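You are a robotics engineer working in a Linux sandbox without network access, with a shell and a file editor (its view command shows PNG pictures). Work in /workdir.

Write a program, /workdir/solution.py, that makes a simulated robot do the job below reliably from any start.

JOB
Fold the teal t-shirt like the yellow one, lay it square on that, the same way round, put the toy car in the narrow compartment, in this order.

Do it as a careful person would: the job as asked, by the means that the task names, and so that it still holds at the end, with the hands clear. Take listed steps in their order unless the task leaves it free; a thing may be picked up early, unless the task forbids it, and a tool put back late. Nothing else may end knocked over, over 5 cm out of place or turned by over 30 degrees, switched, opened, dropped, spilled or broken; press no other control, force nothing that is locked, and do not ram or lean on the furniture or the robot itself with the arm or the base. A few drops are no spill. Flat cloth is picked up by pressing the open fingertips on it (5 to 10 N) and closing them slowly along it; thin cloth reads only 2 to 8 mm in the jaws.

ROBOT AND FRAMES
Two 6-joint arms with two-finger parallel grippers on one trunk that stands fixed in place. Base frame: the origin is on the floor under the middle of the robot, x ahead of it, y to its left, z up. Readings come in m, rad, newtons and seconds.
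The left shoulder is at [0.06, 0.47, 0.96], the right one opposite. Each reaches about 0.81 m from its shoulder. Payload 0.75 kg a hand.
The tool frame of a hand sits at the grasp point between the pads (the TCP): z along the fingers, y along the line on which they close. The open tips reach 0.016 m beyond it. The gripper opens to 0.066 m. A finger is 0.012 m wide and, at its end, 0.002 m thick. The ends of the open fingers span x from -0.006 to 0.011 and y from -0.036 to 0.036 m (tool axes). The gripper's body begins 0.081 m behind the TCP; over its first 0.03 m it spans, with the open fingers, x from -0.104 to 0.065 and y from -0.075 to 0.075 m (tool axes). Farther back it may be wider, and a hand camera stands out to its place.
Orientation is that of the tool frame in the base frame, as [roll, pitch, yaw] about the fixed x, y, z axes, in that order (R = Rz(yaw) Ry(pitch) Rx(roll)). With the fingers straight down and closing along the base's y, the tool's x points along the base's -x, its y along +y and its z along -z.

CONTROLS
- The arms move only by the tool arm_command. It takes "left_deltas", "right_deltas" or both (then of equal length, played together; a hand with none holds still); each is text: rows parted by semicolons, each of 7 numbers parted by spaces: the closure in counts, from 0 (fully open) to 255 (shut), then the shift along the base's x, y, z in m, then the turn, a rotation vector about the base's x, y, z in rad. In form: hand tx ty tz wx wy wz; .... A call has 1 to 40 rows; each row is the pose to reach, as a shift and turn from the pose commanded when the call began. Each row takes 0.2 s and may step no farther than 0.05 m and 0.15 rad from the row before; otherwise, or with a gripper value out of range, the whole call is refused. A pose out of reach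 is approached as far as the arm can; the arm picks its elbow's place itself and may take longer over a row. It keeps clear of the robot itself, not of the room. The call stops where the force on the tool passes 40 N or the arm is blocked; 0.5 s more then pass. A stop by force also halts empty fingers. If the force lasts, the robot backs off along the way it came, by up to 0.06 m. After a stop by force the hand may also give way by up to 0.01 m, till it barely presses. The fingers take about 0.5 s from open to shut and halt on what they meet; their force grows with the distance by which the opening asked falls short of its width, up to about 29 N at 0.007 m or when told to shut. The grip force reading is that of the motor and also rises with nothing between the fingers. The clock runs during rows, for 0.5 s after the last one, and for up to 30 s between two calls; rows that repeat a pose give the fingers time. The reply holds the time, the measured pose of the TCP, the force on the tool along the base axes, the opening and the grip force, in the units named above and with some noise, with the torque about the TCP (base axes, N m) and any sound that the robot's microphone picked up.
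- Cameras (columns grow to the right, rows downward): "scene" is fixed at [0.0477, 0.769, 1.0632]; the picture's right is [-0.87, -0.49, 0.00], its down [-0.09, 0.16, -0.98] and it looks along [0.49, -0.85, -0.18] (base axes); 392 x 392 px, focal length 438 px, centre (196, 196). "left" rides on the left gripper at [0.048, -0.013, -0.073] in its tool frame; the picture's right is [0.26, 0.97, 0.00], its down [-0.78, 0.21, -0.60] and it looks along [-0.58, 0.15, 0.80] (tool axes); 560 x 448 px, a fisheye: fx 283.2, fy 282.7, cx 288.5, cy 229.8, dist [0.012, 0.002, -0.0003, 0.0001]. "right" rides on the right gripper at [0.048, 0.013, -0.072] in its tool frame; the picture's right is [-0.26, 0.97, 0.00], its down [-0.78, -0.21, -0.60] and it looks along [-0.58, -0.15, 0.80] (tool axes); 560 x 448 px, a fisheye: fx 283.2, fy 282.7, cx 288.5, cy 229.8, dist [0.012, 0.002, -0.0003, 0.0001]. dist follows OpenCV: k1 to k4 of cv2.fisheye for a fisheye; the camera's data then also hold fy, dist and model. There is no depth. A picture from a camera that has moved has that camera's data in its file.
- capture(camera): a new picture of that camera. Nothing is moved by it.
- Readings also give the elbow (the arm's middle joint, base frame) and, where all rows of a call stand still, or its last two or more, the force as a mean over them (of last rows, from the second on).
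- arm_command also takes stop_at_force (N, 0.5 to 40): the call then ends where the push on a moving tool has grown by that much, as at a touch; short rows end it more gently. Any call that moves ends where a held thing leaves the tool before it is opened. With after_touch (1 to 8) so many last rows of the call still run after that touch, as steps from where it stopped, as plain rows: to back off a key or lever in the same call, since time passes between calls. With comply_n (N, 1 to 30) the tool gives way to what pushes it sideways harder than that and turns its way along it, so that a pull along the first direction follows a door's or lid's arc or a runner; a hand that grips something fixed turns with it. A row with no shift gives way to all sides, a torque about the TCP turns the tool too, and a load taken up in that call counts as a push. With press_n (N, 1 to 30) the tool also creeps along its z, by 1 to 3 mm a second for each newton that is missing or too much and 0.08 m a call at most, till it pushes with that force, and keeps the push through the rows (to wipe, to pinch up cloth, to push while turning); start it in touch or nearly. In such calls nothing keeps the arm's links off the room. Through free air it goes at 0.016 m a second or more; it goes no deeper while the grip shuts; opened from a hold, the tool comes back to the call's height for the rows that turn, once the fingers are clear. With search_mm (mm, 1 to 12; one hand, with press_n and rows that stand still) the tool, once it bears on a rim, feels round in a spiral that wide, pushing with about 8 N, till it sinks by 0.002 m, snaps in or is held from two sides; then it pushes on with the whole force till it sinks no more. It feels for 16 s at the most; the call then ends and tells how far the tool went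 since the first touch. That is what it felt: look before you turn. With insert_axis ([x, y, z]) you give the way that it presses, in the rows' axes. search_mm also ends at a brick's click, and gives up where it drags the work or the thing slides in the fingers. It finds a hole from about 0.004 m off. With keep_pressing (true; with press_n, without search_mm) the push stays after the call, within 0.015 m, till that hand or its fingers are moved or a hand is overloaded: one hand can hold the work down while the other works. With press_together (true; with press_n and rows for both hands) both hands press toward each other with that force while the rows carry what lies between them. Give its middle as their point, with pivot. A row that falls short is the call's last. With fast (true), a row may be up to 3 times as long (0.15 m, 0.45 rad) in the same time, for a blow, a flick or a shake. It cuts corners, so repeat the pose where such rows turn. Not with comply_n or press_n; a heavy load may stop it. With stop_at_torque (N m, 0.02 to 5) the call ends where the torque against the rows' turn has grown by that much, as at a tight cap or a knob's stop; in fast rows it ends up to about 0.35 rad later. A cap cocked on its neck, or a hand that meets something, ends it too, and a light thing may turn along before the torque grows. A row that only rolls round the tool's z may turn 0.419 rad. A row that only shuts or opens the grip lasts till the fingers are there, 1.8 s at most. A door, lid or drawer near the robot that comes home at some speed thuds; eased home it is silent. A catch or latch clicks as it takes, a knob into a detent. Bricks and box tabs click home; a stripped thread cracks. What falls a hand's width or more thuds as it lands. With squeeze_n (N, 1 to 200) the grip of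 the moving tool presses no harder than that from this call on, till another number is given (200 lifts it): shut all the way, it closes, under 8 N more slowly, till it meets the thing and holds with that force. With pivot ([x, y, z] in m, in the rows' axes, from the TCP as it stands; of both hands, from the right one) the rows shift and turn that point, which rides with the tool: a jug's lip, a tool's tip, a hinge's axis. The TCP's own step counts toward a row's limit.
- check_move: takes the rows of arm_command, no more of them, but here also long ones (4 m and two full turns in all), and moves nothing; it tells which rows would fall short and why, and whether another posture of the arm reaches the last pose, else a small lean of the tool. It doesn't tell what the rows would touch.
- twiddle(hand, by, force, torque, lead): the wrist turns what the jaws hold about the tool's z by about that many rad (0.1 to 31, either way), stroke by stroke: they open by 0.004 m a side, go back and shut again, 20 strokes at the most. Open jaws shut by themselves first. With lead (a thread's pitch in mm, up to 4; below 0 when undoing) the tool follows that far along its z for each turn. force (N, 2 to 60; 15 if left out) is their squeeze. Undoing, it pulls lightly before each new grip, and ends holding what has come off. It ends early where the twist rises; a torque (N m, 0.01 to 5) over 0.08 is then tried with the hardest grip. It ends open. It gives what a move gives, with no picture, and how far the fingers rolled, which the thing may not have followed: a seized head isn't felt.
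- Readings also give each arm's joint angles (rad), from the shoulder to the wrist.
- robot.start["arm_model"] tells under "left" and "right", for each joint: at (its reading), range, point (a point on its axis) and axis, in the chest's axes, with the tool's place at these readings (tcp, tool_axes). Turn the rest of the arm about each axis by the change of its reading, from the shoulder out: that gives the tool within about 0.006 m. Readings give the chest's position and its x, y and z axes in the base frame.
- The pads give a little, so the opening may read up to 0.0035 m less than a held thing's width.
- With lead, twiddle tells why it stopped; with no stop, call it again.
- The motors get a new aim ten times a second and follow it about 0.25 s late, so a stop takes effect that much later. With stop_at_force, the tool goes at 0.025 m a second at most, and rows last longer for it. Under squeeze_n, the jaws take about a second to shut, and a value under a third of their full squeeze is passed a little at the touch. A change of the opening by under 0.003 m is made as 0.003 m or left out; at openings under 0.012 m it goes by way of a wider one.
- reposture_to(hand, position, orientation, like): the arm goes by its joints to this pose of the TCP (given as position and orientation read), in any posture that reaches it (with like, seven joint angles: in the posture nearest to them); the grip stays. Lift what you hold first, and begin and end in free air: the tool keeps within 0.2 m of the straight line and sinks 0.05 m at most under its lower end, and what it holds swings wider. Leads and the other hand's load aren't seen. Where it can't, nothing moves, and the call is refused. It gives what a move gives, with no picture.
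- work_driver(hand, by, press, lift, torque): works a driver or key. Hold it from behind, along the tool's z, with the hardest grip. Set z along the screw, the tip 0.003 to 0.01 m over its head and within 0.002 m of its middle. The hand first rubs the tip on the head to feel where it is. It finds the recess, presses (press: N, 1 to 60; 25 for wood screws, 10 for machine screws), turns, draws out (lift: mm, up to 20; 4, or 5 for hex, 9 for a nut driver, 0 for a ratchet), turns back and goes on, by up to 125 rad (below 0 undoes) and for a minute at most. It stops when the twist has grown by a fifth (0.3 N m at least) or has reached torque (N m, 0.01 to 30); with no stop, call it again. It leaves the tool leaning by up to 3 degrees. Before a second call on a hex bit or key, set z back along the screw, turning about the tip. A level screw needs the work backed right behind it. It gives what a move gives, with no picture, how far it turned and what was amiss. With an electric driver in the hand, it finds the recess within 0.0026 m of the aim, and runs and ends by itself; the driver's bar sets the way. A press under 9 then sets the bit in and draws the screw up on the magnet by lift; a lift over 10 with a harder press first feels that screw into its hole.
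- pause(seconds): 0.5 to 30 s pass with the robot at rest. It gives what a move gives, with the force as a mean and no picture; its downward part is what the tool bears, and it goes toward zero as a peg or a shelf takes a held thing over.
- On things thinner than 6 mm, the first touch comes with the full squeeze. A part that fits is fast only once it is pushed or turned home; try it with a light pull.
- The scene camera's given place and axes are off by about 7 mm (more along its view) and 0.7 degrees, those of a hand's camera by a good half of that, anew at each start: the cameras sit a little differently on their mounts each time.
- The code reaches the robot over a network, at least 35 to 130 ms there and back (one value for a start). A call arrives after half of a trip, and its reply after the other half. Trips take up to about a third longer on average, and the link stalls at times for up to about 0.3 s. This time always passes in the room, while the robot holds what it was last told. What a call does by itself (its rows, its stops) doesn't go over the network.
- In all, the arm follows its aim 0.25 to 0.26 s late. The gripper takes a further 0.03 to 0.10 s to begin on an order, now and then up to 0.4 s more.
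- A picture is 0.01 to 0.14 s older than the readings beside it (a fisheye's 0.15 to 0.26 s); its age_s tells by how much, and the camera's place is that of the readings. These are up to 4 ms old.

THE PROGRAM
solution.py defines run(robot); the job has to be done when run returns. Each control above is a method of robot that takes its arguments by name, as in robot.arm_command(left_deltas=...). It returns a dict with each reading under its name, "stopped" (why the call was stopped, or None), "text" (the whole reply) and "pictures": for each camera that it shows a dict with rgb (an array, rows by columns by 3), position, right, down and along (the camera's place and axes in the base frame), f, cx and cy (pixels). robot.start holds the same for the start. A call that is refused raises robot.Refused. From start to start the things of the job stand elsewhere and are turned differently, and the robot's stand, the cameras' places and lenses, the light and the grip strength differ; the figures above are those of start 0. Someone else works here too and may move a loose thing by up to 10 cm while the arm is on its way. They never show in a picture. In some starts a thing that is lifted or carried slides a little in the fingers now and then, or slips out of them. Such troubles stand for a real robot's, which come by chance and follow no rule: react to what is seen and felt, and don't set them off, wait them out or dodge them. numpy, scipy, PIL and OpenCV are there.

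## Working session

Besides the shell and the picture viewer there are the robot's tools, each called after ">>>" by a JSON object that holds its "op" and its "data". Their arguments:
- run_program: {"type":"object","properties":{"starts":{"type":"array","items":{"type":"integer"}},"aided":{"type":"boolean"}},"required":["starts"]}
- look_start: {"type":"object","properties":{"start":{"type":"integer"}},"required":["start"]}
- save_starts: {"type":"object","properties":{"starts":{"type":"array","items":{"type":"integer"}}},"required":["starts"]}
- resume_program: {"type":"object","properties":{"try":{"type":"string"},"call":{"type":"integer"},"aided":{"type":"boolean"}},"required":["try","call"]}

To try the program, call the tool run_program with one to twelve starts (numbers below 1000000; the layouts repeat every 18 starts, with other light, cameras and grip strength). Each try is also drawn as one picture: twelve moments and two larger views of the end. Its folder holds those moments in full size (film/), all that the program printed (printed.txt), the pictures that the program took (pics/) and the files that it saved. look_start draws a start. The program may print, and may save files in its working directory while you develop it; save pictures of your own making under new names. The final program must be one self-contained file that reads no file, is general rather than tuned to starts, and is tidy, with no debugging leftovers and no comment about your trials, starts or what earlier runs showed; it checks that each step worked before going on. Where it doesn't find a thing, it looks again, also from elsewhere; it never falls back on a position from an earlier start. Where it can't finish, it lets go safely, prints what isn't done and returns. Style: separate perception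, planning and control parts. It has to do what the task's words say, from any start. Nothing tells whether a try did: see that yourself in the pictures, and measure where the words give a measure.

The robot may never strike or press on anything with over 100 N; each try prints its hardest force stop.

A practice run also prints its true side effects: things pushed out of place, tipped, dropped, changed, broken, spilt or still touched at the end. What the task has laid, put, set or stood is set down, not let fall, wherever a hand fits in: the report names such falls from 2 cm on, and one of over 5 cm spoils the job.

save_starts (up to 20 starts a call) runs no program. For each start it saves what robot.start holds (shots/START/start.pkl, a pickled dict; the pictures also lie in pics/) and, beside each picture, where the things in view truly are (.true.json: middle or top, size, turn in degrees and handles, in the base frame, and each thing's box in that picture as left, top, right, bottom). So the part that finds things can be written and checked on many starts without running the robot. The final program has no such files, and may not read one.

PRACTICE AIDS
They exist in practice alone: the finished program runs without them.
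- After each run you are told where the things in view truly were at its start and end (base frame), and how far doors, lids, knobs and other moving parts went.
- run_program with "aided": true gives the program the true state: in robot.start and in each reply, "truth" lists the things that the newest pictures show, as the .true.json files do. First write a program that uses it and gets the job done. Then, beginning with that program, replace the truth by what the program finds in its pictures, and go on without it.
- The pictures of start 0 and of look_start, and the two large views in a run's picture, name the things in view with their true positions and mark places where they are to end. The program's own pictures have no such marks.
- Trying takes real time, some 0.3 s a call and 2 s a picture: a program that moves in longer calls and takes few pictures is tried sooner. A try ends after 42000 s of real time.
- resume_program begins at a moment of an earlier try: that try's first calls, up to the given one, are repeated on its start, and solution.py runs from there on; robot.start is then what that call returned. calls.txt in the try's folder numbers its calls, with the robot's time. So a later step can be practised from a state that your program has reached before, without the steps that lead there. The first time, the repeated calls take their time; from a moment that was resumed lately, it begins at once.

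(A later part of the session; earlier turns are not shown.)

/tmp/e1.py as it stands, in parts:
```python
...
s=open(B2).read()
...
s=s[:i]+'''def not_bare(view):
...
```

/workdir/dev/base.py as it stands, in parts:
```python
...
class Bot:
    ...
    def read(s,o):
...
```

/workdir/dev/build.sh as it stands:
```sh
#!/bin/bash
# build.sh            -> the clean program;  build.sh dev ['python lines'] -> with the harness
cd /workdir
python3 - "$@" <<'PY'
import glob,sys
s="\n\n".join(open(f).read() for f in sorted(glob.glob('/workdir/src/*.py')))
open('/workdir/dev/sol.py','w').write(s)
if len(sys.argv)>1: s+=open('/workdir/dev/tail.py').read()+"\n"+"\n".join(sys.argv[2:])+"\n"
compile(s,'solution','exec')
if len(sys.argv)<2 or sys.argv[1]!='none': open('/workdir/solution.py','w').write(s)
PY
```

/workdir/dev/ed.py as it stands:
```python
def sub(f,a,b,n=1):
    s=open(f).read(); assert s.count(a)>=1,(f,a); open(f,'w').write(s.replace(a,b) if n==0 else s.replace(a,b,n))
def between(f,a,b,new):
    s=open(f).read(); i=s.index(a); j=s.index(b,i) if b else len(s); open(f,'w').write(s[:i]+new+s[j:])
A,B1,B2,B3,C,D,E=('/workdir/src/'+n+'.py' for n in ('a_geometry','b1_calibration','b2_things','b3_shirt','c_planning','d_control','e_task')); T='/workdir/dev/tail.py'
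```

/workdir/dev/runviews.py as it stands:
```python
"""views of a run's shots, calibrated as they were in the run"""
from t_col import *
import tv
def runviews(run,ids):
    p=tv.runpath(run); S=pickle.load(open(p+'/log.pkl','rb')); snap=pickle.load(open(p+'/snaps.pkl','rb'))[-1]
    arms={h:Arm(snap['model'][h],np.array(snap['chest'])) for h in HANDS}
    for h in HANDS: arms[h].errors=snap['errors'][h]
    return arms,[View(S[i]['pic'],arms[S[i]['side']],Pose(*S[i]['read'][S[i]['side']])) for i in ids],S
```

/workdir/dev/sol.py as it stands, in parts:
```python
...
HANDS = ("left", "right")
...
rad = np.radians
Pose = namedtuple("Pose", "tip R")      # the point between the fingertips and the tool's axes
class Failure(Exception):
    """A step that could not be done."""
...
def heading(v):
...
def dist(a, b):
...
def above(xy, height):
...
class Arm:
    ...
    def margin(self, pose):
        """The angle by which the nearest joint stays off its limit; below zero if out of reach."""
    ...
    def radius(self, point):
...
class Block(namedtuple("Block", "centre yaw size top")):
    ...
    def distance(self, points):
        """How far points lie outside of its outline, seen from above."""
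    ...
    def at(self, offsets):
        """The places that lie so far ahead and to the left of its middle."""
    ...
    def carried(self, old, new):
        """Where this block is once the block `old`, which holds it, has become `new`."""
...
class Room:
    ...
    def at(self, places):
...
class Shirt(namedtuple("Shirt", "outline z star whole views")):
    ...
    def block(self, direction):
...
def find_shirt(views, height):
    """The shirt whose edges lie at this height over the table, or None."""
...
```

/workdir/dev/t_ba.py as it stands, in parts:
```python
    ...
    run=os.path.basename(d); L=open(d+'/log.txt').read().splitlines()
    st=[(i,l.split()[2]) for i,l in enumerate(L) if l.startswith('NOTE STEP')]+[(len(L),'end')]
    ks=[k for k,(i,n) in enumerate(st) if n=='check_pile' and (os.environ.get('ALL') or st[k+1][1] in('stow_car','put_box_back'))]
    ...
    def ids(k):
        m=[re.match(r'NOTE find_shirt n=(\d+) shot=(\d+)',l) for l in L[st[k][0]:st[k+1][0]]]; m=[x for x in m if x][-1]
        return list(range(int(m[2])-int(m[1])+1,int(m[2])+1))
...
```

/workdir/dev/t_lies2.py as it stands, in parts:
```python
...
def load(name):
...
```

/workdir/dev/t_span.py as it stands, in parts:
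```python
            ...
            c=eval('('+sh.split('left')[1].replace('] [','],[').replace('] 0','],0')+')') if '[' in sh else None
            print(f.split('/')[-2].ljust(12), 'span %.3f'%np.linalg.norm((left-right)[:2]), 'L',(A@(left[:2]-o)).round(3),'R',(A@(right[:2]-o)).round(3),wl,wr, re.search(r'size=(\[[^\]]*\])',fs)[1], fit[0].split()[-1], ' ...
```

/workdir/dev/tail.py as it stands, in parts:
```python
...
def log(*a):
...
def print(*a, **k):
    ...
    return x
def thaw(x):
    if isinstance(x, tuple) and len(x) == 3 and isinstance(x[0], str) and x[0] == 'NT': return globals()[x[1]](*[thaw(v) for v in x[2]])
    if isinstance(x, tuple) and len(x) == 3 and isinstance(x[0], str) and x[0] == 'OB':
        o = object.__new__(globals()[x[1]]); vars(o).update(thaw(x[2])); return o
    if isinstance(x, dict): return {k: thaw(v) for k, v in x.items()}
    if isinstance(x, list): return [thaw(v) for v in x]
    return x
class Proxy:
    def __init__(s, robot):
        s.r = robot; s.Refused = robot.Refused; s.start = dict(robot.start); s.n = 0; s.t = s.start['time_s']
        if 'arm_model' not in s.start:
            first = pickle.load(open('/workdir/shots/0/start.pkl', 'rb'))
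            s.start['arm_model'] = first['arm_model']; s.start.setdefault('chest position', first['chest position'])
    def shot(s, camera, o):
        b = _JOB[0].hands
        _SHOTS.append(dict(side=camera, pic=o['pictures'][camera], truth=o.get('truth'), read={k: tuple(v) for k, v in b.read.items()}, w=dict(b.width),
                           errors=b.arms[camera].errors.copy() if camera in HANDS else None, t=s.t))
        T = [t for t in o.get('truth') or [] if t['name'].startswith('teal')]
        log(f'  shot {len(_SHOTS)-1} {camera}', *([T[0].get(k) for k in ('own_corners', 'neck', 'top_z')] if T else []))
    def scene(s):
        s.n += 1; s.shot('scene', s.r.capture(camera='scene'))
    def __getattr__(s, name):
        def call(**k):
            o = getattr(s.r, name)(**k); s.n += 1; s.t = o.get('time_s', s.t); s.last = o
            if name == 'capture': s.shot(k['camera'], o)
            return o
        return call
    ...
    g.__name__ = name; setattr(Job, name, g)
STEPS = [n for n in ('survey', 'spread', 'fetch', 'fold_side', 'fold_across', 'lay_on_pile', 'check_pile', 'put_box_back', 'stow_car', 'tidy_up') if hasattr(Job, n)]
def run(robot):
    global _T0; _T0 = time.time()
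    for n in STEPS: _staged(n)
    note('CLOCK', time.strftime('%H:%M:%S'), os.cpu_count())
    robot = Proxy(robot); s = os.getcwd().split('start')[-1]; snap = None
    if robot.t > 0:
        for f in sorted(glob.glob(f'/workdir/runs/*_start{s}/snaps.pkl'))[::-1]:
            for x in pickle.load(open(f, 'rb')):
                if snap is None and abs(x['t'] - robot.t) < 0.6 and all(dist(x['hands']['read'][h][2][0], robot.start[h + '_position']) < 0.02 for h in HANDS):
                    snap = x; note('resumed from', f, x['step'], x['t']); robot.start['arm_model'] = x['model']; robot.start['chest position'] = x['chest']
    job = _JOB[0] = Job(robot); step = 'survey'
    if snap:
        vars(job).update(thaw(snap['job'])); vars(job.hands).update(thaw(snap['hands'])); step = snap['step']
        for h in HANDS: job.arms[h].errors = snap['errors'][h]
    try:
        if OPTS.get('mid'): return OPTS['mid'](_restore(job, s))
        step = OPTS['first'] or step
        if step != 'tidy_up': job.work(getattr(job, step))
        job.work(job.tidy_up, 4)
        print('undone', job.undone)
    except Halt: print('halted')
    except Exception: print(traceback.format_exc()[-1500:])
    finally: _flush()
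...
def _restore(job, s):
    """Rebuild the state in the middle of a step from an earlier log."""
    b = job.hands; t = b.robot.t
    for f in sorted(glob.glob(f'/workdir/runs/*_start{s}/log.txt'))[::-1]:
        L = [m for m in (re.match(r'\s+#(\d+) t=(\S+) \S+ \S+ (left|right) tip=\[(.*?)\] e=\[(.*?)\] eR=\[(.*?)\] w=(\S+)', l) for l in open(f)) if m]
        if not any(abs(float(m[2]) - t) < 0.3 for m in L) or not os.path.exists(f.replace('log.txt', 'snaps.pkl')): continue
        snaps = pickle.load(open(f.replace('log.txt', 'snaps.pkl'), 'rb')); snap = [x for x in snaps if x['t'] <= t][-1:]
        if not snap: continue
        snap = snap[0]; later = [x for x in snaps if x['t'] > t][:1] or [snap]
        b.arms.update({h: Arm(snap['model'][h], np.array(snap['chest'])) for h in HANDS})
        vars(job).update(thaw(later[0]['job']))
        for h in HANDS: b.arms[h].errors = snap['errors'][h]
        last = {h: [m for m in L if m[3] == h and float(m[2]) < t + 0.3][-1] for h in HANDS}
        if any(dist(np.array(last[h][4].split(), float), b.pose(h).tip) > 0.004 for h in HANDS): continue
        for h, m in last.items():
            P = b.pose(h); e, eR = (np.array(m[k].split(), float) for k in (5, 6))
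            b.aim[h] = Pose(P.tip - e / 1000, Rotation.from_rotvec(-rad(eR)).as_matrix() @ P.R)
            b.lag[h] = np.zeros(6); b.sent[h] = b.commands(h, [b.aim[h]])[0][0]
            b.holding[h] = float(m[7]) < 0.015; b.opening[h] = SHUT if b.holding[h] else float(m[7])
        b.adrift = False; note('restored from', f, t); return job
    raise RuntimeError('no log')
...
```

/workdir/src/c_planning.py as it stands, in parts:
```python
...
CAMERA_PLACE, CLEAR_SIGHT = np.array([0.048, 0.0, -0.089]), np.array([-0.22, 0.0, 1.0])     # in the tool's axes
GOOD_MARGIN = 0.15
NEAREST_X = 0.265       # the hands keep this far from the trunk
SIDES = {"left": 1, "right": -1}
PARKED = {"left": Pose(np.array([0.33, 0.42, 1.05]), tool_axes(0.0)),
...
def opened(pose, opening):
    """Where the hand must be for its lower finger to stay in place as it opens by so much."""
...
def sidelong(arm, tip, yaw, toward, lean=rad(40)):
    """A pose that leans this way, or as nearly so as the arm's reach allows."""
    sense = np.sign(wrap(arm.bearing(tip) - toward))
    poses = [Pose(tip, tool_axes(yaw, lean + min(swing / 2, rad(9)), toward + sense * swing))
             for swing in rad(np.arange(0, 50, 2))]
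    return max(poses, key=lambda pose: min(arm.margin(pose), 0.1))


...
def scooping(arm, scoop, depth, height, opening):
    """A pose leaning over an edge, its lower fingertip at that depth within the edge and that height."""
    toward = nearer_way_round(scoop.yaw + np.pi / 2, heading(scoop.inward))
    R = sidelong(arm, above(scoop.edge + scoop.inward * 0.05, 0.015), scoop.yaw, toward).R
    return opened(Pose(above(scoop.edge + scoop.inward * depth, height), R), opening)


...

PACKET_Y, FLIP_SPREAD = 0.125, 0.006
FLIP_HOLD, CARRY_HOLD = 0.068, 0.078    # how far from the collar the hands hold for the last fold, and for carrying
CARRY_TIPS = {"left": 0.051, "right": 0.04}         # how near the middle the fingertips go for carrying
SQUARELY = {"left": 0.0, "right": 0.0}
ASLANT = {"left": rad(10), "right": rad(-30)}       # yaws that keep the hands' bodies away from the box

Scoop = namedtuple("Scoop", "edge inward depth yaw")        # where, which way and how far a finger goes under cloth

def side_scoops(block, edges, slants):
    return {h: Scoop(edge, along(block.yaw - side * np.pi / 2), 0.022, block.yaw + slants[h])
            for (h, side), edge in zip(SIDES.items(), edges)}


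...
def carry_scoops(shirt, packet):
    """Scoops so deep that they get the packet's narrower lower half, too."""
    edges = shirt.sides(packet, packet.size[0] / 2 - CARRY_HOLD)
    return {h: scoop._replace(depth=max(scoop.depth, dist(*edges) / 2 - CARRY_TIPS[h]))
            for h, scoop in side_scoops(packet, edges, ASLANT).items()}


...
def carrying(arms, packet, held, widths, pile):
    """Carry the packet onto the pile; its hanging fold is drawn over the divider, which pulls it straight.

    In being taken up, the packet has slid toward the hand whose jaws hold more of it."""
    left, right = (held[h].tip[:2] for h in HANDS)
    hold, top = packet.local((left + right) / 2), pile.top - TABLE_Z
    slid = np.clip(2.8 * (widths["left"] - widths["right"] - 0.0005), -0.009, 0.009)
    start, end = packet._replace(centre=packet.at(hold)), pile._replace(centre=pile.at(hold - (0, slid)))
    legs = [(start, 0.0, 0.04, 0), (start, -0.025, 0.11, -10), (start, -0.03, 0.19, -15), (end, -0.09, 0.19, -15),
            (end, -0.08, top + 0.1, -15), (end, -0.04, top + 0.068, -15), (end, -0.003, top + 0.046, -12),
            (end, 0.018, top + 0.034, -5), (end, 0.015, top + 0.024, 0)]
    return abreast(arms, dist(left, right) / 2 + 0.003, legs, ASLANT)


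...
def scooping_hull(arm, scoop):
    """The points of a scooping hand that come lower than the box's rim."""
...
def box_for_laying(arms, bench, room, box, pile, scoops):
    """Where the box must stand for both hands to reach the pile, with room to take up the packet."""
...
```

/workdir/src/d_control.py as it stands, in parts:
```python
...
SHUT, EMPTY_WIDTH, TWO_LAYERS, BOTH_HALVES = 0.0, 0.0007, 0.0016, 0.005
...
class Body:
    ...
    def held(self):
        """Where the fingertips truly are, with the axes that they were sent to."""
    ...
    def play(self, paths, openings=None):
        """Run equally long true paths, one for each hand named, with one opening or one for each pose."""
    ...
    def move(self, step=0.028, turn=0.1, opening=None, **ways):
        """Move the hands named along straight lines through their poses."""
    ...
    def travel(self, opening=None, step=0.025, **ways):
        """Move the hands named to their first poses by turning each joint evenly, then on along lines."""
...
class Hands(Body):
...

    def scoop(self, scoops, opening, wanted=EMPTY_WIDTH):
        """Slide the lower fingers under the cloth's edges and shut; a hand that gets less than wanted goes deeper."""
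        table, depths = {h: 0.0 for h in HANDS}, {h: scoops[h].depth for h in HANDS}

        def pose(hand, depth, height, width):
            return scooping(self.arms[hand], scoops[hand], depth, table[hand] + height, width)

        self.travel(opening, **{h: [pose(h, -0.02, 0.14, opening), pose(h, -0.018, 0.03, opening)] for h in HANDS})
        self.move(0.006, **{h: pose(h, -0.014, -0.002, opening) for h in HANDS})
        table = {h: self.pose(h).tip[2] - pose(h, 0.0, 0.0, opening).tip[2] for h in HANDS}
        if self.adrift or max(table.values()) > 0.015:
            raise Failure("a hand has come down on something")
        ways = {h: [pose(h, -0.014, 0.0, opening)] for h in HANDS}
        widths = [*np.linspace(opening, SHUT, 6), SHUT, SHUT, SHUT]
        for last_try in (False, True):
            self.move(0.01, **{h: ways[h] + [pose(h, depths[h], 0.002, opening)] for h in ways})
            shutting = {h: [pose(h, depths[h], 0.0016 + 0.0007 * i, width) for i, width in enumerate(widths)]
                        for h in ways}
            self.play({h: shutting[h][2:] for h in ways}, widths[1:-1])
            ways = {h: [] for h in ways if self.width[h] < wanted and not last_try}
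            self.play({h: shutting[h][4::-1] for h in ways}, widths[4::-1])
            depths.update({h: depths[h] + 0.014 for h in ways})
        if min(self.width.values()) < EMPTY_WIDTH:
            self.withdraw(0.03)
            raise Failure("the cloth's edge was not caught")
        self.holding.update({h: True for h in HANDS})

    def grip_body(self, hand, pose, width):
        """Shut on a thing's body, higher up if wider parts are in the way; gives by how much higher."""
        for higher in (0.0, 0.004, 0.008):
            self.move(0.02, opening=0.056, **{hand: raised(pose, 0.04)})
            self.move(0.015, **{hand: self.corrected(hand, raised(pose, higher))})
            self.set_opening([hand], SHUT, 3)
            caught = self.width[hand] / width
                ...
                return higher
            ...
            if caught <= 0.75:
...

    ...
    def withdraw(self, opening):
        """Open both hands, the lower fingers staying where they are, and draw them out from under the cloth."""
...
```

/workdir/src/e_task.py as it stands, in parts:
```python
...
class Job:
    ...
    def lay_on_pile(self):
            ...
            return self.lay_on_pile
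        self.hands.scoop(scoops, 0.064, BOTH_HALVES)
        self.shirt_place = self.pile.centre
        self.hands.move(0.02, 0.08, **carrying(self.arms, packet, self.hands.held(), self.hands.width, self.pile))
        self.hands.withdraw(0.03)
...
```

View /workdir/dev/t.png

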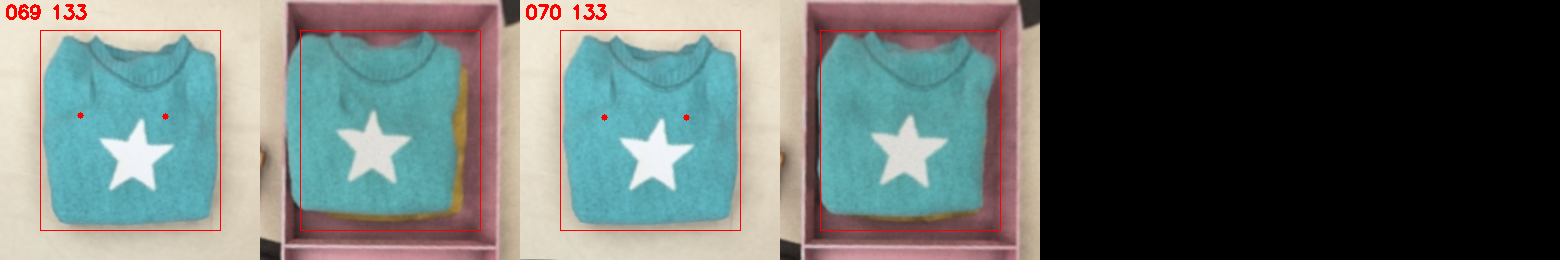

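```bash
cd /workdir/dev && python3 - <<'EOF'
from ed import *
sub(C,'above(scoop.edge + scoop.inward * 0.05, 0.015)','above(scoop.edge + scoop.inward * (scoop.depth + 0.028), 0.015)')
between(D,'    def scoop(self','    def grip_body','''    def scoop(self, scoops, opening, wanted=EMPTY_WIDTH):
        """Slide the lower fingers under the cloth's edges and shut; a hand that gets less than wanted goes deeper.

        Gives how thick the cloth was that each hand got at first."""
        table, widths = {h: 0.0 for h in HANDS}, [*np.linspace(opening, SHUT, 6), SHUT, SHUT, SHUT]

        def pose(hand, depth, height, width=opening):
            return scooping(self.arms[hand], scoops[hand], depth, table[hand] + height, width)

        def shutting(hand, deeper=0.0):
            return [pose(hand, scoops[hand].depth + deeper, 0.0016 + 0.0007 * i, w) for i, w in enumerate(widths)]

        self.travel(opening, **{h: [pose(h, -0.02, 0.14), pose(h, -0.018, 0.03)] for h in HANDS})
        self.move(0.006, **{h: pose(h, -0.014, -0.002) for h in HANDS})
        table = {h: self.pose(h).tip[2] - pose(h, 0.0, 0.0).tip[2] for h in HANDS}
        if self.adrift or max(table.values()) > 0.015:
            raise Failure("a hand has come down on something")
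        self.move(0.01, **{h: [pose(h, -0.014, 0.0), shutting(h)[0]] for h in HANDS})
        self.play({h: shutting(h)[2:] for h in HANDS}, widths[1:-1])
        first, thin = dict(self.width), [h for h in HANDS if self.width[h] < wanted]
        if thin:
            self.play({h: shutting(h)[4::-1] for h in thin}, widths[4::-1])
            self.move(0.01, **{h: shutting(h, 0.014)[0] for h in thin})
            self.play({h: shutting(h, 0.014)[2:] for h in thin}, widths[1:-1])
        if min(self.width.values()) < EMPTY_WIDTH:
            self.withdraw(0.03)
            raise Failure("the cloth's edge was not caught")
        self.holding.update({h: True for h in HANDS})
        return first

''')
sub(E,'        self.hands.scoop(scoops, 0.064, BOTH_HALVES)','        widths = self.hands.scoop(scoops, 0.064, BOTH_HALVES)')
sub(E,'self.hands.held(), self.hands.width, self.pile','self.hands.held(), widths, self.pile')
sub(C,'np.clip(2.8 * (widths["left"] - widths["right"] - 0.0005), -0.009, 0.009)','np.clip(0.003 + 3 * (widths["left"] - widths["right"]), -0.008, 0.016)')
EOF
./build.sh none; python3 chk.py; cat > t_rs.py <<'EOF'
from h import *
from runviews import runviews
src=open('/workdir/dev/tail.py').read(); exec(src[src.index('def thaw'):src.index('class Proxy')])
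for d in sum((sorted(glob.glob('/workdir/runs/'+p+'*')) for p in sys.argv[1].split(',')),[]):
    run=os.path.basename(d); L=open(d+'/log.txt').read().splitlines()
    st=[(i,l.split()[2]) for i,l in enumerate(L) if l.startswith('NOTE STEP')]+[(len(L),'end')]
    def ids(k):
        m=[re.match(r'NOTE find_shirt n=(\d+) shot=(\d+)',l) for l in L[st[k][0]:st[k+1][0]]]; m=[x for x in m if x][-1]
        return list(range(int(m[2])-int(m[1])+1,int(m[2])+1))
    ks=[k for k,(i,n) in enumerate(st) if n=='check_pile']
    if not ks: continue
    k=ks[-1]-1; J=thaw(pickle.load(open(d+'/snaps.pkl','rb'))[k]['job'])
    arms,V,S=runviews(run,ids(k)); sh=find_shirt(V,0.018); p=sh.block(0.0)
    sc=carry_scoops(sh,p); a=arms['right']; s=sc['right']; box,pile,room,bench=J['box'],J['pile'],J['room'],J['bench']
    P=scooping(a,s,s.depth,0.006,0.064); 
    place=box_for_laying(arms,bench,room,J['home'],pile.carried(box,J['home']),sc); hand=scooping_hull(a,s)
    ups=[(lambda P:P.tip+P.R[:,1]*np.sign(P.R[2,1])*0.032)(scooping(arms[h],sc[h],sc[h].depth,0.002,0.064)) for h in HANDS]
    print(run,'near %.3f'%bench.near,s.edge.round(3),'d %.3f'%s.depth,'lean %.0f tw %.0f'%(np.degrees(np.arccos(-P.R[2,2])),np.degrees(heading(P.R[:,2])-p.yaw)),'m %.2f %.2f'%(a.margin(P),a.margin(scooping(a,s,s.depth+0.014,0.006,0.064))),'box',place.centre.round(3),round(np.degrees(place.yaw)),'was',box.centre.round(3),'clear %.3f'%place.distance(hand).min(),'leftr %.3f'%arms['left'].radius(pile.carried(box,place).at((0.045,0.07))),'upper gap',((ups[0]-ups[1])*1000).round())
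EOF
python3 t_rs.py 061_,062_
```

```text
061_start111 near 0.236 [0.495 0.024] d 0.054 lean 47 tw 46 m 0.11 0.05 box [ 0.4   -0.235] 20 was [ 0.395 -0.245] clear 0.017 leftr 0.724 upper gap [-10.   2.  -4.]
061_start112 near 0.338 [0.496 0.034] d 0.051 lean 47 tw 46 m 0.07 0.00 box [ 0.405 -0.225] 20 was [ 0.4   -0.235] clear 0.023 leftr 0.718 upper gap [-10.   2.  -4.]
061_start113 near 0.235 [0.508 0.026] d 0.058 lean 49 tw 42 m 0.07 0.01 box [ 0.4   -0.225] 15 was [ 0.395 -0.235] clear 0.014 leftr 0.724 upper gap [-8.  1. -5.]
061_start114 near 0.236 [0.505 0.026] d 0.050 lean 49 tw 42 m 0.13 0.07 box [ 0.395 -0.24 ] 20 was [ 0.4  -0.24] clear 0.014 leftr 0.727 upper gap [-8.  1. -5.]
061_start115 near 0.282 [0.494 0.046] d 0.033 lean 48 tw 44 m 0.13 0.07 box [ 0.405 -0.22 ] 20 was [ 0.4  -0.23] clear 0.023 leftr 0.714 upper gap [-9.  1. -5.]
061_start116 near 0.336 [0.508 0.035] d 0.053 lean 49 tw 42 m 0.06 -0.01 box [ 0.4  -0.23] 20 was [ 0.395 -0.24 ] clear 0.017 leftr 0.721 upper gap [-8.  1. -5.]
061_start117 near 0.287 [0.51 0.03] d 0.057 lean 49 tw 42 m 0.05 -0.02 box [ 0.4   -0.235] 20 was [ 0.395 -0.235] clear 0.018 leftr 0.723 upper gap [-8.  1. -5.]
061_start118 near 0.334 [0.517 0.04 ] d 0.050 lean 49 tw 42 m 0.05 -0.01 box [ 0.4   -0.225] 15 was [ 0.4  -0.23] clear 0.014 leftr 0.723 upper gap [-8.  1. -5.]
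061_start119 near 0.380 [0.512 0.049] d 0.045 lean 49 tw 42 m 0.02 -0.06 box [ 0.44  -0.205] 20 was [ 0.44  -0.205] clear 0.018 leftr 0.724 upper gap [-8.  1. -5.]
061_start120 near 0.231 [0.504 0.03 ] d 0.053 lean 49 tw 42 m 0.09 0.03 box [ 0.4   -0.235] 20 was [ 0.4  -0.24] clear 0.018 leftr 0.724 upper gap [-8.  1. -5.]
061_start121 near 0.332 [0.501 0.034] d 0.054 lean 48 tw 44 m 0.07 0.01 box [ 0.4  -0.23] 20 was [ 0.395 -0.24 ] clear 0.021 leftr 0.720 upper gap [-9.  1. -5.]
061_start122 near 0.234 [0.48  0.041] d 0.047 lean 46 tw 48 m 0.10 0.04 box [ 0.405 -0.215] 20 was [ 0.405 -0.225] clear 0.026 leftr 0.712 upper gap [-11.   2.  -4.]
062_start123 near 0.236 [0.493 0.036] d 0.048 lean 47 tw 46 m 0.10 0.03 box [ 0.405 -0.225] 20 was [ 0.405 -0.23 ] clear 0.021 leftr 0.719 upper gap [-10.   2.  -4.]
062_start124 near 0.234 [0.499 0.032] d 0.047 lean 48 tw 44 m 0.12 0.06 box [ 0.405 -0.22 ] 15 was [ 0.4  -0.22] clear 0.018 leftr 0.721 upper gap [-9.  1. -5.]
062_start125 near 0.280 [0.521 0.038] d 0.052 lean 49 tw 42 m 0.03 -0.04 box [ 0.395 -0.24 ] 20 was [ 0.395 -0.24 ] clear 0.016 leftr 0.726 upper gap [-8.  1. -5.]
062_start126 near 0.333 [0.502 0.04 ] d 0.049 lean 48 tw 44 m 0.07 0.00 box [ 0.405 -0.225] 20 was [ 0.4   -0.235] clear 0.021 leftr 0.717 upper gap [-9.  1. -5.]
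062_start127 near 0.334 [0.498 0.034] d 0.054 lean 48 tw 44 m 0.07 0.00 box [ 0.41  -0.225] 20 was [ 0.405 -0.225] clear 0.021 leftr 0.719 upper gap [-9.  2. -5.]
062_start128 near 0.284 [0.502 0.037] d 0.048 lean 48 tw 44 m 0.08 0.02 box [ 0.4  -0.23] 20 was [ 0.4   -0.235] clear 0.019 leftr 0.720 upper gap [-9.  1. -5.]
062_start129 near 0.235 [0.496 0.064] d 0.046 lean 49 tw 42 m -0.01 -0.13 box [ 0.42  -0.205] 20 was [ 0.42 -0.2 ] clear 0.031 leftr 0.710 upper gap [-8.  1. -5.]
062_start130 near 0.335 [0.497 0.04 ] d 0.055 lean 49 tw 42 m 0.07 0.01 box [ 0.4  -0.23] 20 was [ 0.395 -0.24 ] clear 0.021 leftr 0.719 upper gap [-8.  1. -5.]
062_start131 near 0.237 [0.505 0.033] d 0.047 lean 49 tw 42 m 0.12 0.06 box [ 0.4   -0.225] 15 was [ 0.4  -0.23] clear 0.016 leftr 0.723 upper gap [-8.  1. -5.]
062_start132 near 0.231 [0.516 0.036] d 0.049 lean 49 tw 42 m 0.07 0.01 box [ 0.4   -0.225] 15 was [ 0.395 -0.24 ] clear 0.014 leftr 0.725 upper gap [-8.  1. -5.]
062_start133 near 0.281 [0.508 0.063] d 0.042 lean 49 tw 42 m 0.00 -0.09 box [ 0.41  -0.215] 20 was [ 0.404 -0.233] clear 0.028 leftr 0.713 upper gap [-8.  1. -5.]
062_start134 near 0.336 [0.499 0.026] d 0.057 lean 48 tw 44 m 0.10 0.04 box [ 0.4   -0.235] 20 was [ 0.395 -0.235] clear 0.017 leftr 0.724 upper gap [-9.  1. -5.]
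```

```bash
cd /workdir/dev && python3 - <<'EOF'
from ed import *
sub(C,'0.015), scoop.yaw, toward).R','0.015), scoop.yaw, toward,\n                 scoop.lean).R')
sub(C,'"edge inward depth yaw")        # where, which way and how far a finger goes under cloth','"edge inward depth yaw lean")       # how a finger goes under the cloth')
sub(C,'0.022, block.yaw + slants[h])','0.022, block.yaw + slants[h], rad(40))')
sub(C,'dist(*edges) / 2 - CARRY_TIPS[h]))','dist(*edges) / 2 - CARRY_TIPS[h]), lean=CARRY_LEAN[h])')
sub(C,'SQUARELY = {','CARRY_LEAN = {"left": rad(42), "right": rad(49)}\nSQUARELY = {')
EOF
python3 t_rs.py 061_,062_
```

```text
061_start111 near 0.236 [0.495 0.024] d 0.054 lean 50 tw 58 m 0.12 0.10 box [ 0.395 -0.245] 20 was [ 0.395 -0.245] clear 0.011 leftr 0.730 upper gap [-11.   9.  -6.]
061_start112 near 0.338 [0.496 0.034] d 0.051 lean 52 tw 54 m 0.08 0.08 box [ 0.405 -0.23 ] 20 was [ 0.4   -0.235] clear 0.018 leftr 0.722 upper gap [-9.  9. -7.]
061_start113 near 0.235 [0.508 0.026] d 0.058 lean 52 tw 54 m 0.10 0.06 box [ 0.395 -0.245] 20 was [ 0.395 -0.235] clear 0.009 leftr 0.731 upper gap [-9.  9. -7.]
061_start114 near 0.236 [0.505 0.026] d 0.050 lean 51 tw 56 m 0.14 0.10 box [ 0.39 -0.25] 20 was [ 0.4  -0.24] clear 0.007 leftr 0.733 upper gap [-11.   8.  -7.]
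061_start115 near 0.282 [0.494 0.046] d 0.033 lean 50 tw 58 m 0.14 0.10 box [ 0.405 -0.23 ] 20 was [ 0.4  -0.23] clear 0.018 leftr 0.723 upper gap [-12.   8.  -6.]
061_start116 near 0.336 [0.508 0.035] d 0.053 lean 53 tw 52 m 0.07 0.06 box [ 0.395 -0.24 ] 20 was [ 0.395 -0.24 ] clear 0.012 leftr 0.727 upper gap [-8.  9. -8.]
061_start117 near 0.287 [0.51 0.03] d 0.057 lean 53 tw 52 m 0.07 0.05 box [ 0.395 -0.235] 15 was [ 0.395 -0.235] clear 0.014 leftr 0.729 upper gap [-8.  9. -8.]
061_start118 near 0.334 [0.517 0.04 ] d 0.050 lean 54 tw 50 m 0.07 0.05 box [ 0.395 -0.235] 15 was [ 0.4  -0.23] clear 0.013 leftr 0.729 upper gap [-8.  8. -8.]
061_start119 near 0.380 [0.512 0.049] d 0.045 lean 55 tw 48 m 0.05 0.03 box [ 0.435 -0.21 ] 20 was [ 0.44  -0.205] clear 0.013 leftr 0.725 upper gap [-6.  8. -8.]
061_start120 near 0.231 [0.504 0.03 ] d 0.053 lean 58 tw 42 m 0.07 0.09 box [ 0.4   -0.235] 20 was [ 0.4  -0.24] clear 0.015 leftr 0.724 upper gap [-3.  8. -9.]
061_start121 near 0.332 [0.501 0.034] d 0.054 lean 52 tw 54 m 0.09 0.07 box [ 0.395 -0.24 ] 20 was [ 0.395 -0.24 ] clear 0.017 leftr 0.726 upper gap [-9.  9. -7.]
061_start122 near 0.234 [0.48  0.041] d 0.047 lean 50 tw 58 m 0.11 0.10 box [ 0.4   -0.225] 20 was [ 0.405 -0.225] clear 0.021 leftr 0.718 upper gap [-11.   9.  -6.]
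062_start123 near 0.236 [0.493 0.036] d 0.048 lean 56 tw 46 m 0.07 0.10 box [ 0.4  -0.23] 20 was [ 0.405 -0.23 ] clear 0.021 leftr 0.720 upper gap [-4.  9. -9.]
062_start124 near 0.234 [0.499 0.032] d 0.047 lean 50 tw 58 m 0.14 0.09 box [ 0.4  -0.23] 15 was [ 0.4  -0.22] clear 0.012 leftr 0.726 upper gap [-12.   8.  -6.]
062_start125 near 0.280 [0.521 0.038] d 0.052 lean 55 tw 48 m 0.04 0.03 box [ 0.395 -0.235] 15 was [ 0.395 -0.24 ] clear 0.014 leftr 0.729 upper gap [-7.  8. -8.]
062_start126 near 0.333 [0.502 0.04 ] d 0.049 lean 52 tw 54 m 0.09 0.06 box [ 0.4   -0.235] 20 was [ 0.4   -0.235] clear 0.017 leftr 0.722 upper gap [-9.  9. -7.]
062_start127 near 0.334 [0.498 0.034] d 0.054 lean 52 tw 54 m 0.08 0.07 box [ 0.395 -0.24 ] 20 was [ 0.405 -0.225] clear 0.018 leftr 0.724 upper gap [-9.  9. -7.]
062_start128 near 0.284 [0.502 0.037] d 0.048 lean 57 tw 44 m 0.06 0.09 box [ 0.405 -0.23 ] 20 was [ 0.4   -0.235] clear 0.018 leftr 0.723 upper gap [-4.  8. -9.]
062_start129 near 0.235 [0.496 0.064] d 0.046 lean 54 tw 50 m 0.06 0.00 box [ 0.41  -0.215] 20 was [ 0.42 -0.2 ] clear 0.026 leftr 0.713 upper gap [-7.  9. -8.]
062_start130 near 0.335 [0.497 0.04 ] d 0.055 lean 52 tw 54 m 0.10 0.06 box [ 0.395 -0.24 ] 20 was [ 0.395 -0.24 ] clear 0.015 leftr 0.725 upper gap [-10.   8.  -7.]
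062_start131 near 0.237 [0.505 0.033] d 0.047 lean 51 tw 56 m 0.13 0.09 box [ 0.395 -0.235] 15 was [ 0.4  -0.23] clear 0.010 leftr 0.729 upper gap [-11.   8.  -7.]
062_start132 near 0.231 [0.516 0.036] d 0.049 lean 53 tw 52 m 0.09 0.06 box [ 0.395 -0.235] 15 was [ 0.395 -0.24 ] clear 0.011 leftr 0.731 upper gap [-9.  8. -8.]
062_start133 near 0.281 [0.508 0.063] d 0.042 lean 56 tw 46 m 0.04 0.02 box [ 0.405 -0.22 ] 20 was [ 0.404 -0.233] clear 0.024 leftr 0.715 upper gap [-5.  8. -9.]
062_start134 near 0.336 [0.499 0.026] d 0.057 lean 51 tw 56 m 0.11 0.08 box [ 0.395 -0.235] 15 was [ 0.395 -0.235] clear 0.010 leftr 0.729 upper gap [-10.   8.  -7.]
```

```bash
cd /workdir/dev && python3 - <<'EOF'
from ed import *
sub(C,'lean + min(swing / 2, rad(9))','min(lean + swing / 2, lean + rad(9), MOST_LEAN)')
sub(C,'GOOD_MARGIN = 0.15\n','GOOD_MARGIN = 0.15\nMOST_LEAN = rad(49)     # leaning farther sideways, a hand would lie on the table\n')
sub(C,'"right": rad(49)}','"right": MOST_LEAN}')
EOF
python3 t_rs.py 061_,062_
```

```text
061_start111 near 0.236 [0.495 0.024] d 0.054 lean 49 tw 56 m 0.14 0.09 box [ 0.4  -0.24] 20 was [ 0.395 -0.245] clear 0.011 leftr 0.729 upper gap [-11.   8.  -5.]
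061_start112 near 0.338 [0.496 0.034] d 0.051 lean 49 tw 58 m 0.11 0.05 box [ 0.4   -0.235] 20 was [ 0.4   -0.235] clear 0.018 leftr 0.724 upper gap [-11.   8.  -5.]
061_start113 near 0.235 [0.508 0.026] d 0.058 lean 49 tw 52 m 0.09 0.03 box [ 0.395 -0.235] 15 was [ 0.395 -0.235] clear 0.012 leftr 0.730 upper gap [-10.   6.  -5.]
061_start114 near 0.236 [0.505 0.026] d 0.050 lean 49 tw 50 m 0.13 0.09 box [ 0.395 -0.235] 15 was [ 0.4  -0.24] clear 0.010 leftr 0.730 upper gap [-10.   5.  -5.]
061_start115 near 0.282 [0.494 0.046] d 0.033 lean 49 tw 58 m 0.14 0.09 box [ 0.405 -0.23 ] 20 was [ 0.4  -0.23] clear 0.018 leftr 0.723 upper gap [-12.   7.  -5.]
061_start116 near 0.336 [0.508 0.035] d 0.053 lean 49 tw 52 m 0.08 0.02 box [ 0.395 -0.24 ] 20 was [ 0.395 -0.24 ] clear 0.014 leftr 0.727 upper gap [-10.   6.  -5.]
061_start117 near 0.287 [0.51 0.03] d 0.057 lean 49 tw 52 m 0.07 0.01 box [ 0.4  -0.24] 20 was [ 0.395 -0.235] clear 0.012 leftr 0.728 upper gap [-10.   6.  -5.]
061_start118 near 0.334 [0.517 0.04 ] d 0.050 lean 49 tw 46 m 0.06 -0.00 box [ 0.4  -0.23] 15 was [ 0.4  -0.23] clear 0.015 leftr 0.728 upper gap [-9.  3. -4.]
061_start119 near 0.380 [0.512 0.049] d 0.045 lean 49 tw 52 m 0.04 -0.03 box [ 0.44 -0.21] 20 was [ 0.44  -0.205] clear 0.013 leftr 0.728 upper gap [-10.   6.  -5.]
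061_start120 near 0.231 [0.504 0.03 ] d 0.053 lean 49 tw 52 m 0.11 0.06 box [ 0.4  -0.24] 20 was [ 0.4  -0.24] clear 0.012 leftr 0.728 upper gap [-10.   6.  -5.]
061_start121 near 0.332 [0.501 0.034] d 0.054 lean 49 tw 54 m 0.10 0.04 box [ 0.4   -0.235] 20 was [ 0.395 -0.24 ] clear 0.015 leftr 0.724 upper gap [-11.   6.  -5.]
061_start122 near 0.234 [0.48  0.041] d 0.047 lean 49 tw 58 m 0.14 0.09 box [ 0.4   -0.225] 20 was [ 0.405 -0.225] clear 0.022 leftr 0.718 upper gap [-11.   8.  -5.]
062_start123 near 0.236 [0.493 0.036] d 0.048 lean 49 tw 56 m 0.13 0.07 box [ 0.4   -0.235] 20 was [ 0.405 -0.23 ] clear 0.017 leftr 0.724 upper gap [-11.   7.  -5.]
062_start124 near 0.234 [0.499 0.032] d 0.047 lean 49 tw 52 m 0.14 0.09 box [ 0.405 -0.225] 15 was [ 0.4  -0.22] clear 0.014 leftr 0.725 upper gap [-10.   6.  -5.]
062_start125 near 0.280 [0.521 0.038] d 0.052 lean 49 tw 48 m 0.04 -0.03 box [ 0.4  -0.22] 10 was [ 0.395 -0.24 ] clear 0.012 leftr 0.728 upper gap [-10.   4.  -4.]
062_start126 near 0.333 [0.502 0.04 ] d 0.049 lean 49 tw 52 m 0.09 0.03 box [ 0.4   -0.235] 20 was [ 0.4   -0.235] clear 0.020 leftr 0.722 upper gap [-10.   6.  -5.]
062_start127 near 0.334 [0.498 0.034] d 0.054 lean 49 tw 56 m 0.10 0.04 box [ 0.395 -0.24 ] 20 was [ 0.405 -0.225] clear 0.017 leftr 0.724 upper gap [-11.   7.  -5.]
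062_start128 near 0.284 [0.502 0.037] d 0.048 lean 49 tw 52 m 0.10 0.05 box [ 0.4   -0.235] 20 was [ 0.4   -0.235] clear 0.015 leftr 0.724 upper gap [-10.   6.  -5.]
062_start129 near 0.235 [0.496 0.064] d 0.046 lean 49 tw 54 m 0.02 -0.06 box [ 0.405 -0.22 ] 20 was [ 0.42 -0.2 ] clear 0.027 leftr 0.714 upper gap [-11.   6.  -5.]
062_start130 near 0.335 [0.497 0.04 ] d 0.055 lean 49 tw 52 m 0.09 0.03 box [ 0.405 -0.225] 15 was [ 0.395 -0.24 ] clear 0.015 leftr 0.725 upper gap [-11.   6.  -5.]
062_start131 near 0.237 [0.505 0.033] d 0.047 lean 49 tw 50 m 0.13 0.08 box [ 0.4  -0.23] 15 was [ 0.4  -0.23] clear 0.013 leftr 0.728 upper gap [-10.   5.  -5.]
062_start132 near 0.231 [0.516 0.036] d 0.049 lean 49 tw 48 m 0.08 0.02 box [ 0.395 -0.24 ] 20 was [ 0.395 -0.24 ] clear 0.011 leftr 0.727 upper gap [-10.   4.  -4.]
062_start133 near 0.281 [0.508 0.063] d 0.042 lean 49 tw 50 m 0.01 -0.07 box [ 0.41 -0.21] 15 was [ 0.404 -0.233] clear 0.023 leftr 0.717 upper gap [-10.   5.  -5.]
062_start134 near 0.336 [0.499 0.026] d 0.057 lean 49 tw 54 m 0.12 0.07 box [ 0.395 -0.235] 15 was [ 0.395 -0.235] clear 0.013 leftr 0.729 upper gap [-11.   6.  -5.]
```

```bash
cd /workdir/dev && python3 - <<'EOF'
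from ed import *
between(C,'    R = sidelong(arm, above(scoop.edge','    return opened(Pose(above(scoop.edge','''    farthest = above(scoop.edge + scoop.inward * (scoop.depth + 0.028), 0.015)
    R = sidelong(arm, farthest, scoop.yaw, toward, MOST_LEAN).R
''')
sub(C,'"edge inward depth yaw lean")       #','"edge inward depth yaw")    #')
sub(C,'0.022, block.yaw + slants[h], rad(40))','0.022, block.yaw + slants[h])')
sub(C,', lean=CARRY_LEAN[h])',')')
sub(C,'CARRY_LEAN = {"left": rad(42), "right": MOST_LEAN}\n','')
sub(D,'''        first, thin = dict(self.width), [h for h in HANDS if self.width[h] < wanted]
''','''        first = dict(self.width)
        thin = [h for h in HANDS if first[h] < wanted and self.arms[h].margin(shutting(h, 0.012)[0]) > -0.02]
''')
sub(D,'shutting(h, 0.014)','shutting(h, 0.012)',0)
sub(E,'scoops, 0.064,','scoops, 0.06,')
sub(C,'PACKET_Y, FLIP_SPREAD = 0.125,','PACKET_Y, FLIP_SPREAD = 0.123,')
EOF
sed -i 's/0\.064/0.06/g; s/\*0.032/*0.03/' t_rs.py; python3 t_rs.py 062_; ./build.sh dev "
OPTS['stop']=lambda name,hist: name=='put_box_back' or (name=='spread' and 'lay_on_pile' in hist) or time.time()-_T0>(3000 if name=='spread' else 4500)
"; python3 chk.py
```

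```text
062_start123 near 0.236 [0.493 0.036] d 0.048 lean 49 tw 56 m 0.13 0.08 box [ 0.4   -0.235] 20 was [ 0.405 -0.23 ] clear 0.017 leftr 0.724 upper gap [-11.  18.   0.]
062_start124 near 0.234 [0.499 0.032] d 0.047 lean 49 tw 52 m 0.14 0.09 box [ 0.405 -0.225] 15 was [ 0.4  -0.22] clear 0.014 leftr 0.725 upper gap [-11.  16.   0.]
062_start125 near 0.280 [0.521 0.038] d 0.052 lean 49 tw 48 m 0.04 -0.03 box [ 0.4  -0.22] 10 was [ 0.395 -0.24 ] clear 0.012 leftr 0.728 upper gap [-11.  14.   1.]
062_start126 near 0.333 [0.502 0.04 ] d 0.049 lean 49 tw 52 m 0.09 0.04 box [ 0.4   -0.235] 20 was [ 0.4   -0.235] clear 0.020 leftr 0.722 upper gap [-11.  16.   0.]
062_start127 near 0.334 [0.498 0.034] d 0.054 lean 49 tw 56 m 0.10 0.05 box [ 0.395 -0.24 ] 20 was [ 0.405 -0.225] clear 0.017 leftr 0.724 upper gap [-11.  18.   0.]
062_start128 near 0.284 [0.502 0.037] d 0.048 lean 49 tw 52 m 0.11 0.05 box [ 0.4   -0.235] 20 was [ 0.4   -0.235] clear 0.015 leftr 0.724 upper gap [-11.  16.   0.]
062_start129 near 0.235 [0.496 0.064] d 0.046 lean 49 tw 54 m 0.03 -0.06 box [ 0.405 -0.22 ] 20 was [ 0.42 -0.2 ] clear 0.027 leftr 0.714 upper gap [-11.  17.   0.]
062_start130 near 0.335 [0.497 0.04 ] d 0.055 lean 49 tw 52 m 0.09 0.04 box [ 0.405 -0.225] 15 was [ 0.395 -0.24 ] clear 0.015 leftr 0.725 upper gap [-11.  16.   0.]
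062_start131 near 0.237 [0.505 0.033] d 0.047 lean 49 tw 50 m 0.13 0.08 box [ 0.4  -0.23] 15 was [ 0.4  -0.23] clear 0.013 leftr 0.728 upper gap [-11.  15.   1.]
062_start132 near 0.231 [0.516 0.036] d 0.049 lean 49 tw 48 m 0.08 0.03 box [ 0.395 -0.24 ] 20 was [ 0.395 -0.24 ] clear 0.011 leftr 0.727 upper gap [-11.  15.   1.]
062_start133 near 0.281 [0.508 0.063] d 0.042 lean 49 tw 50 m 0.02 -0.06 box [ 0.41 -0.21] 15 was [ 0.404 -0.233] clear 0.023 leftr 0.717 upper gap [-11.  15.   1.]
062_start134 near 0.336 [0.499 0.026] d 0.057 lean 49 tw 54 m 0.12 0.07 box [ 0.395 -0.235] 15 was [ 0.395 -0.235] clear 0.013 leftr 0.729 upper gap [-11.  17.   0.]
```

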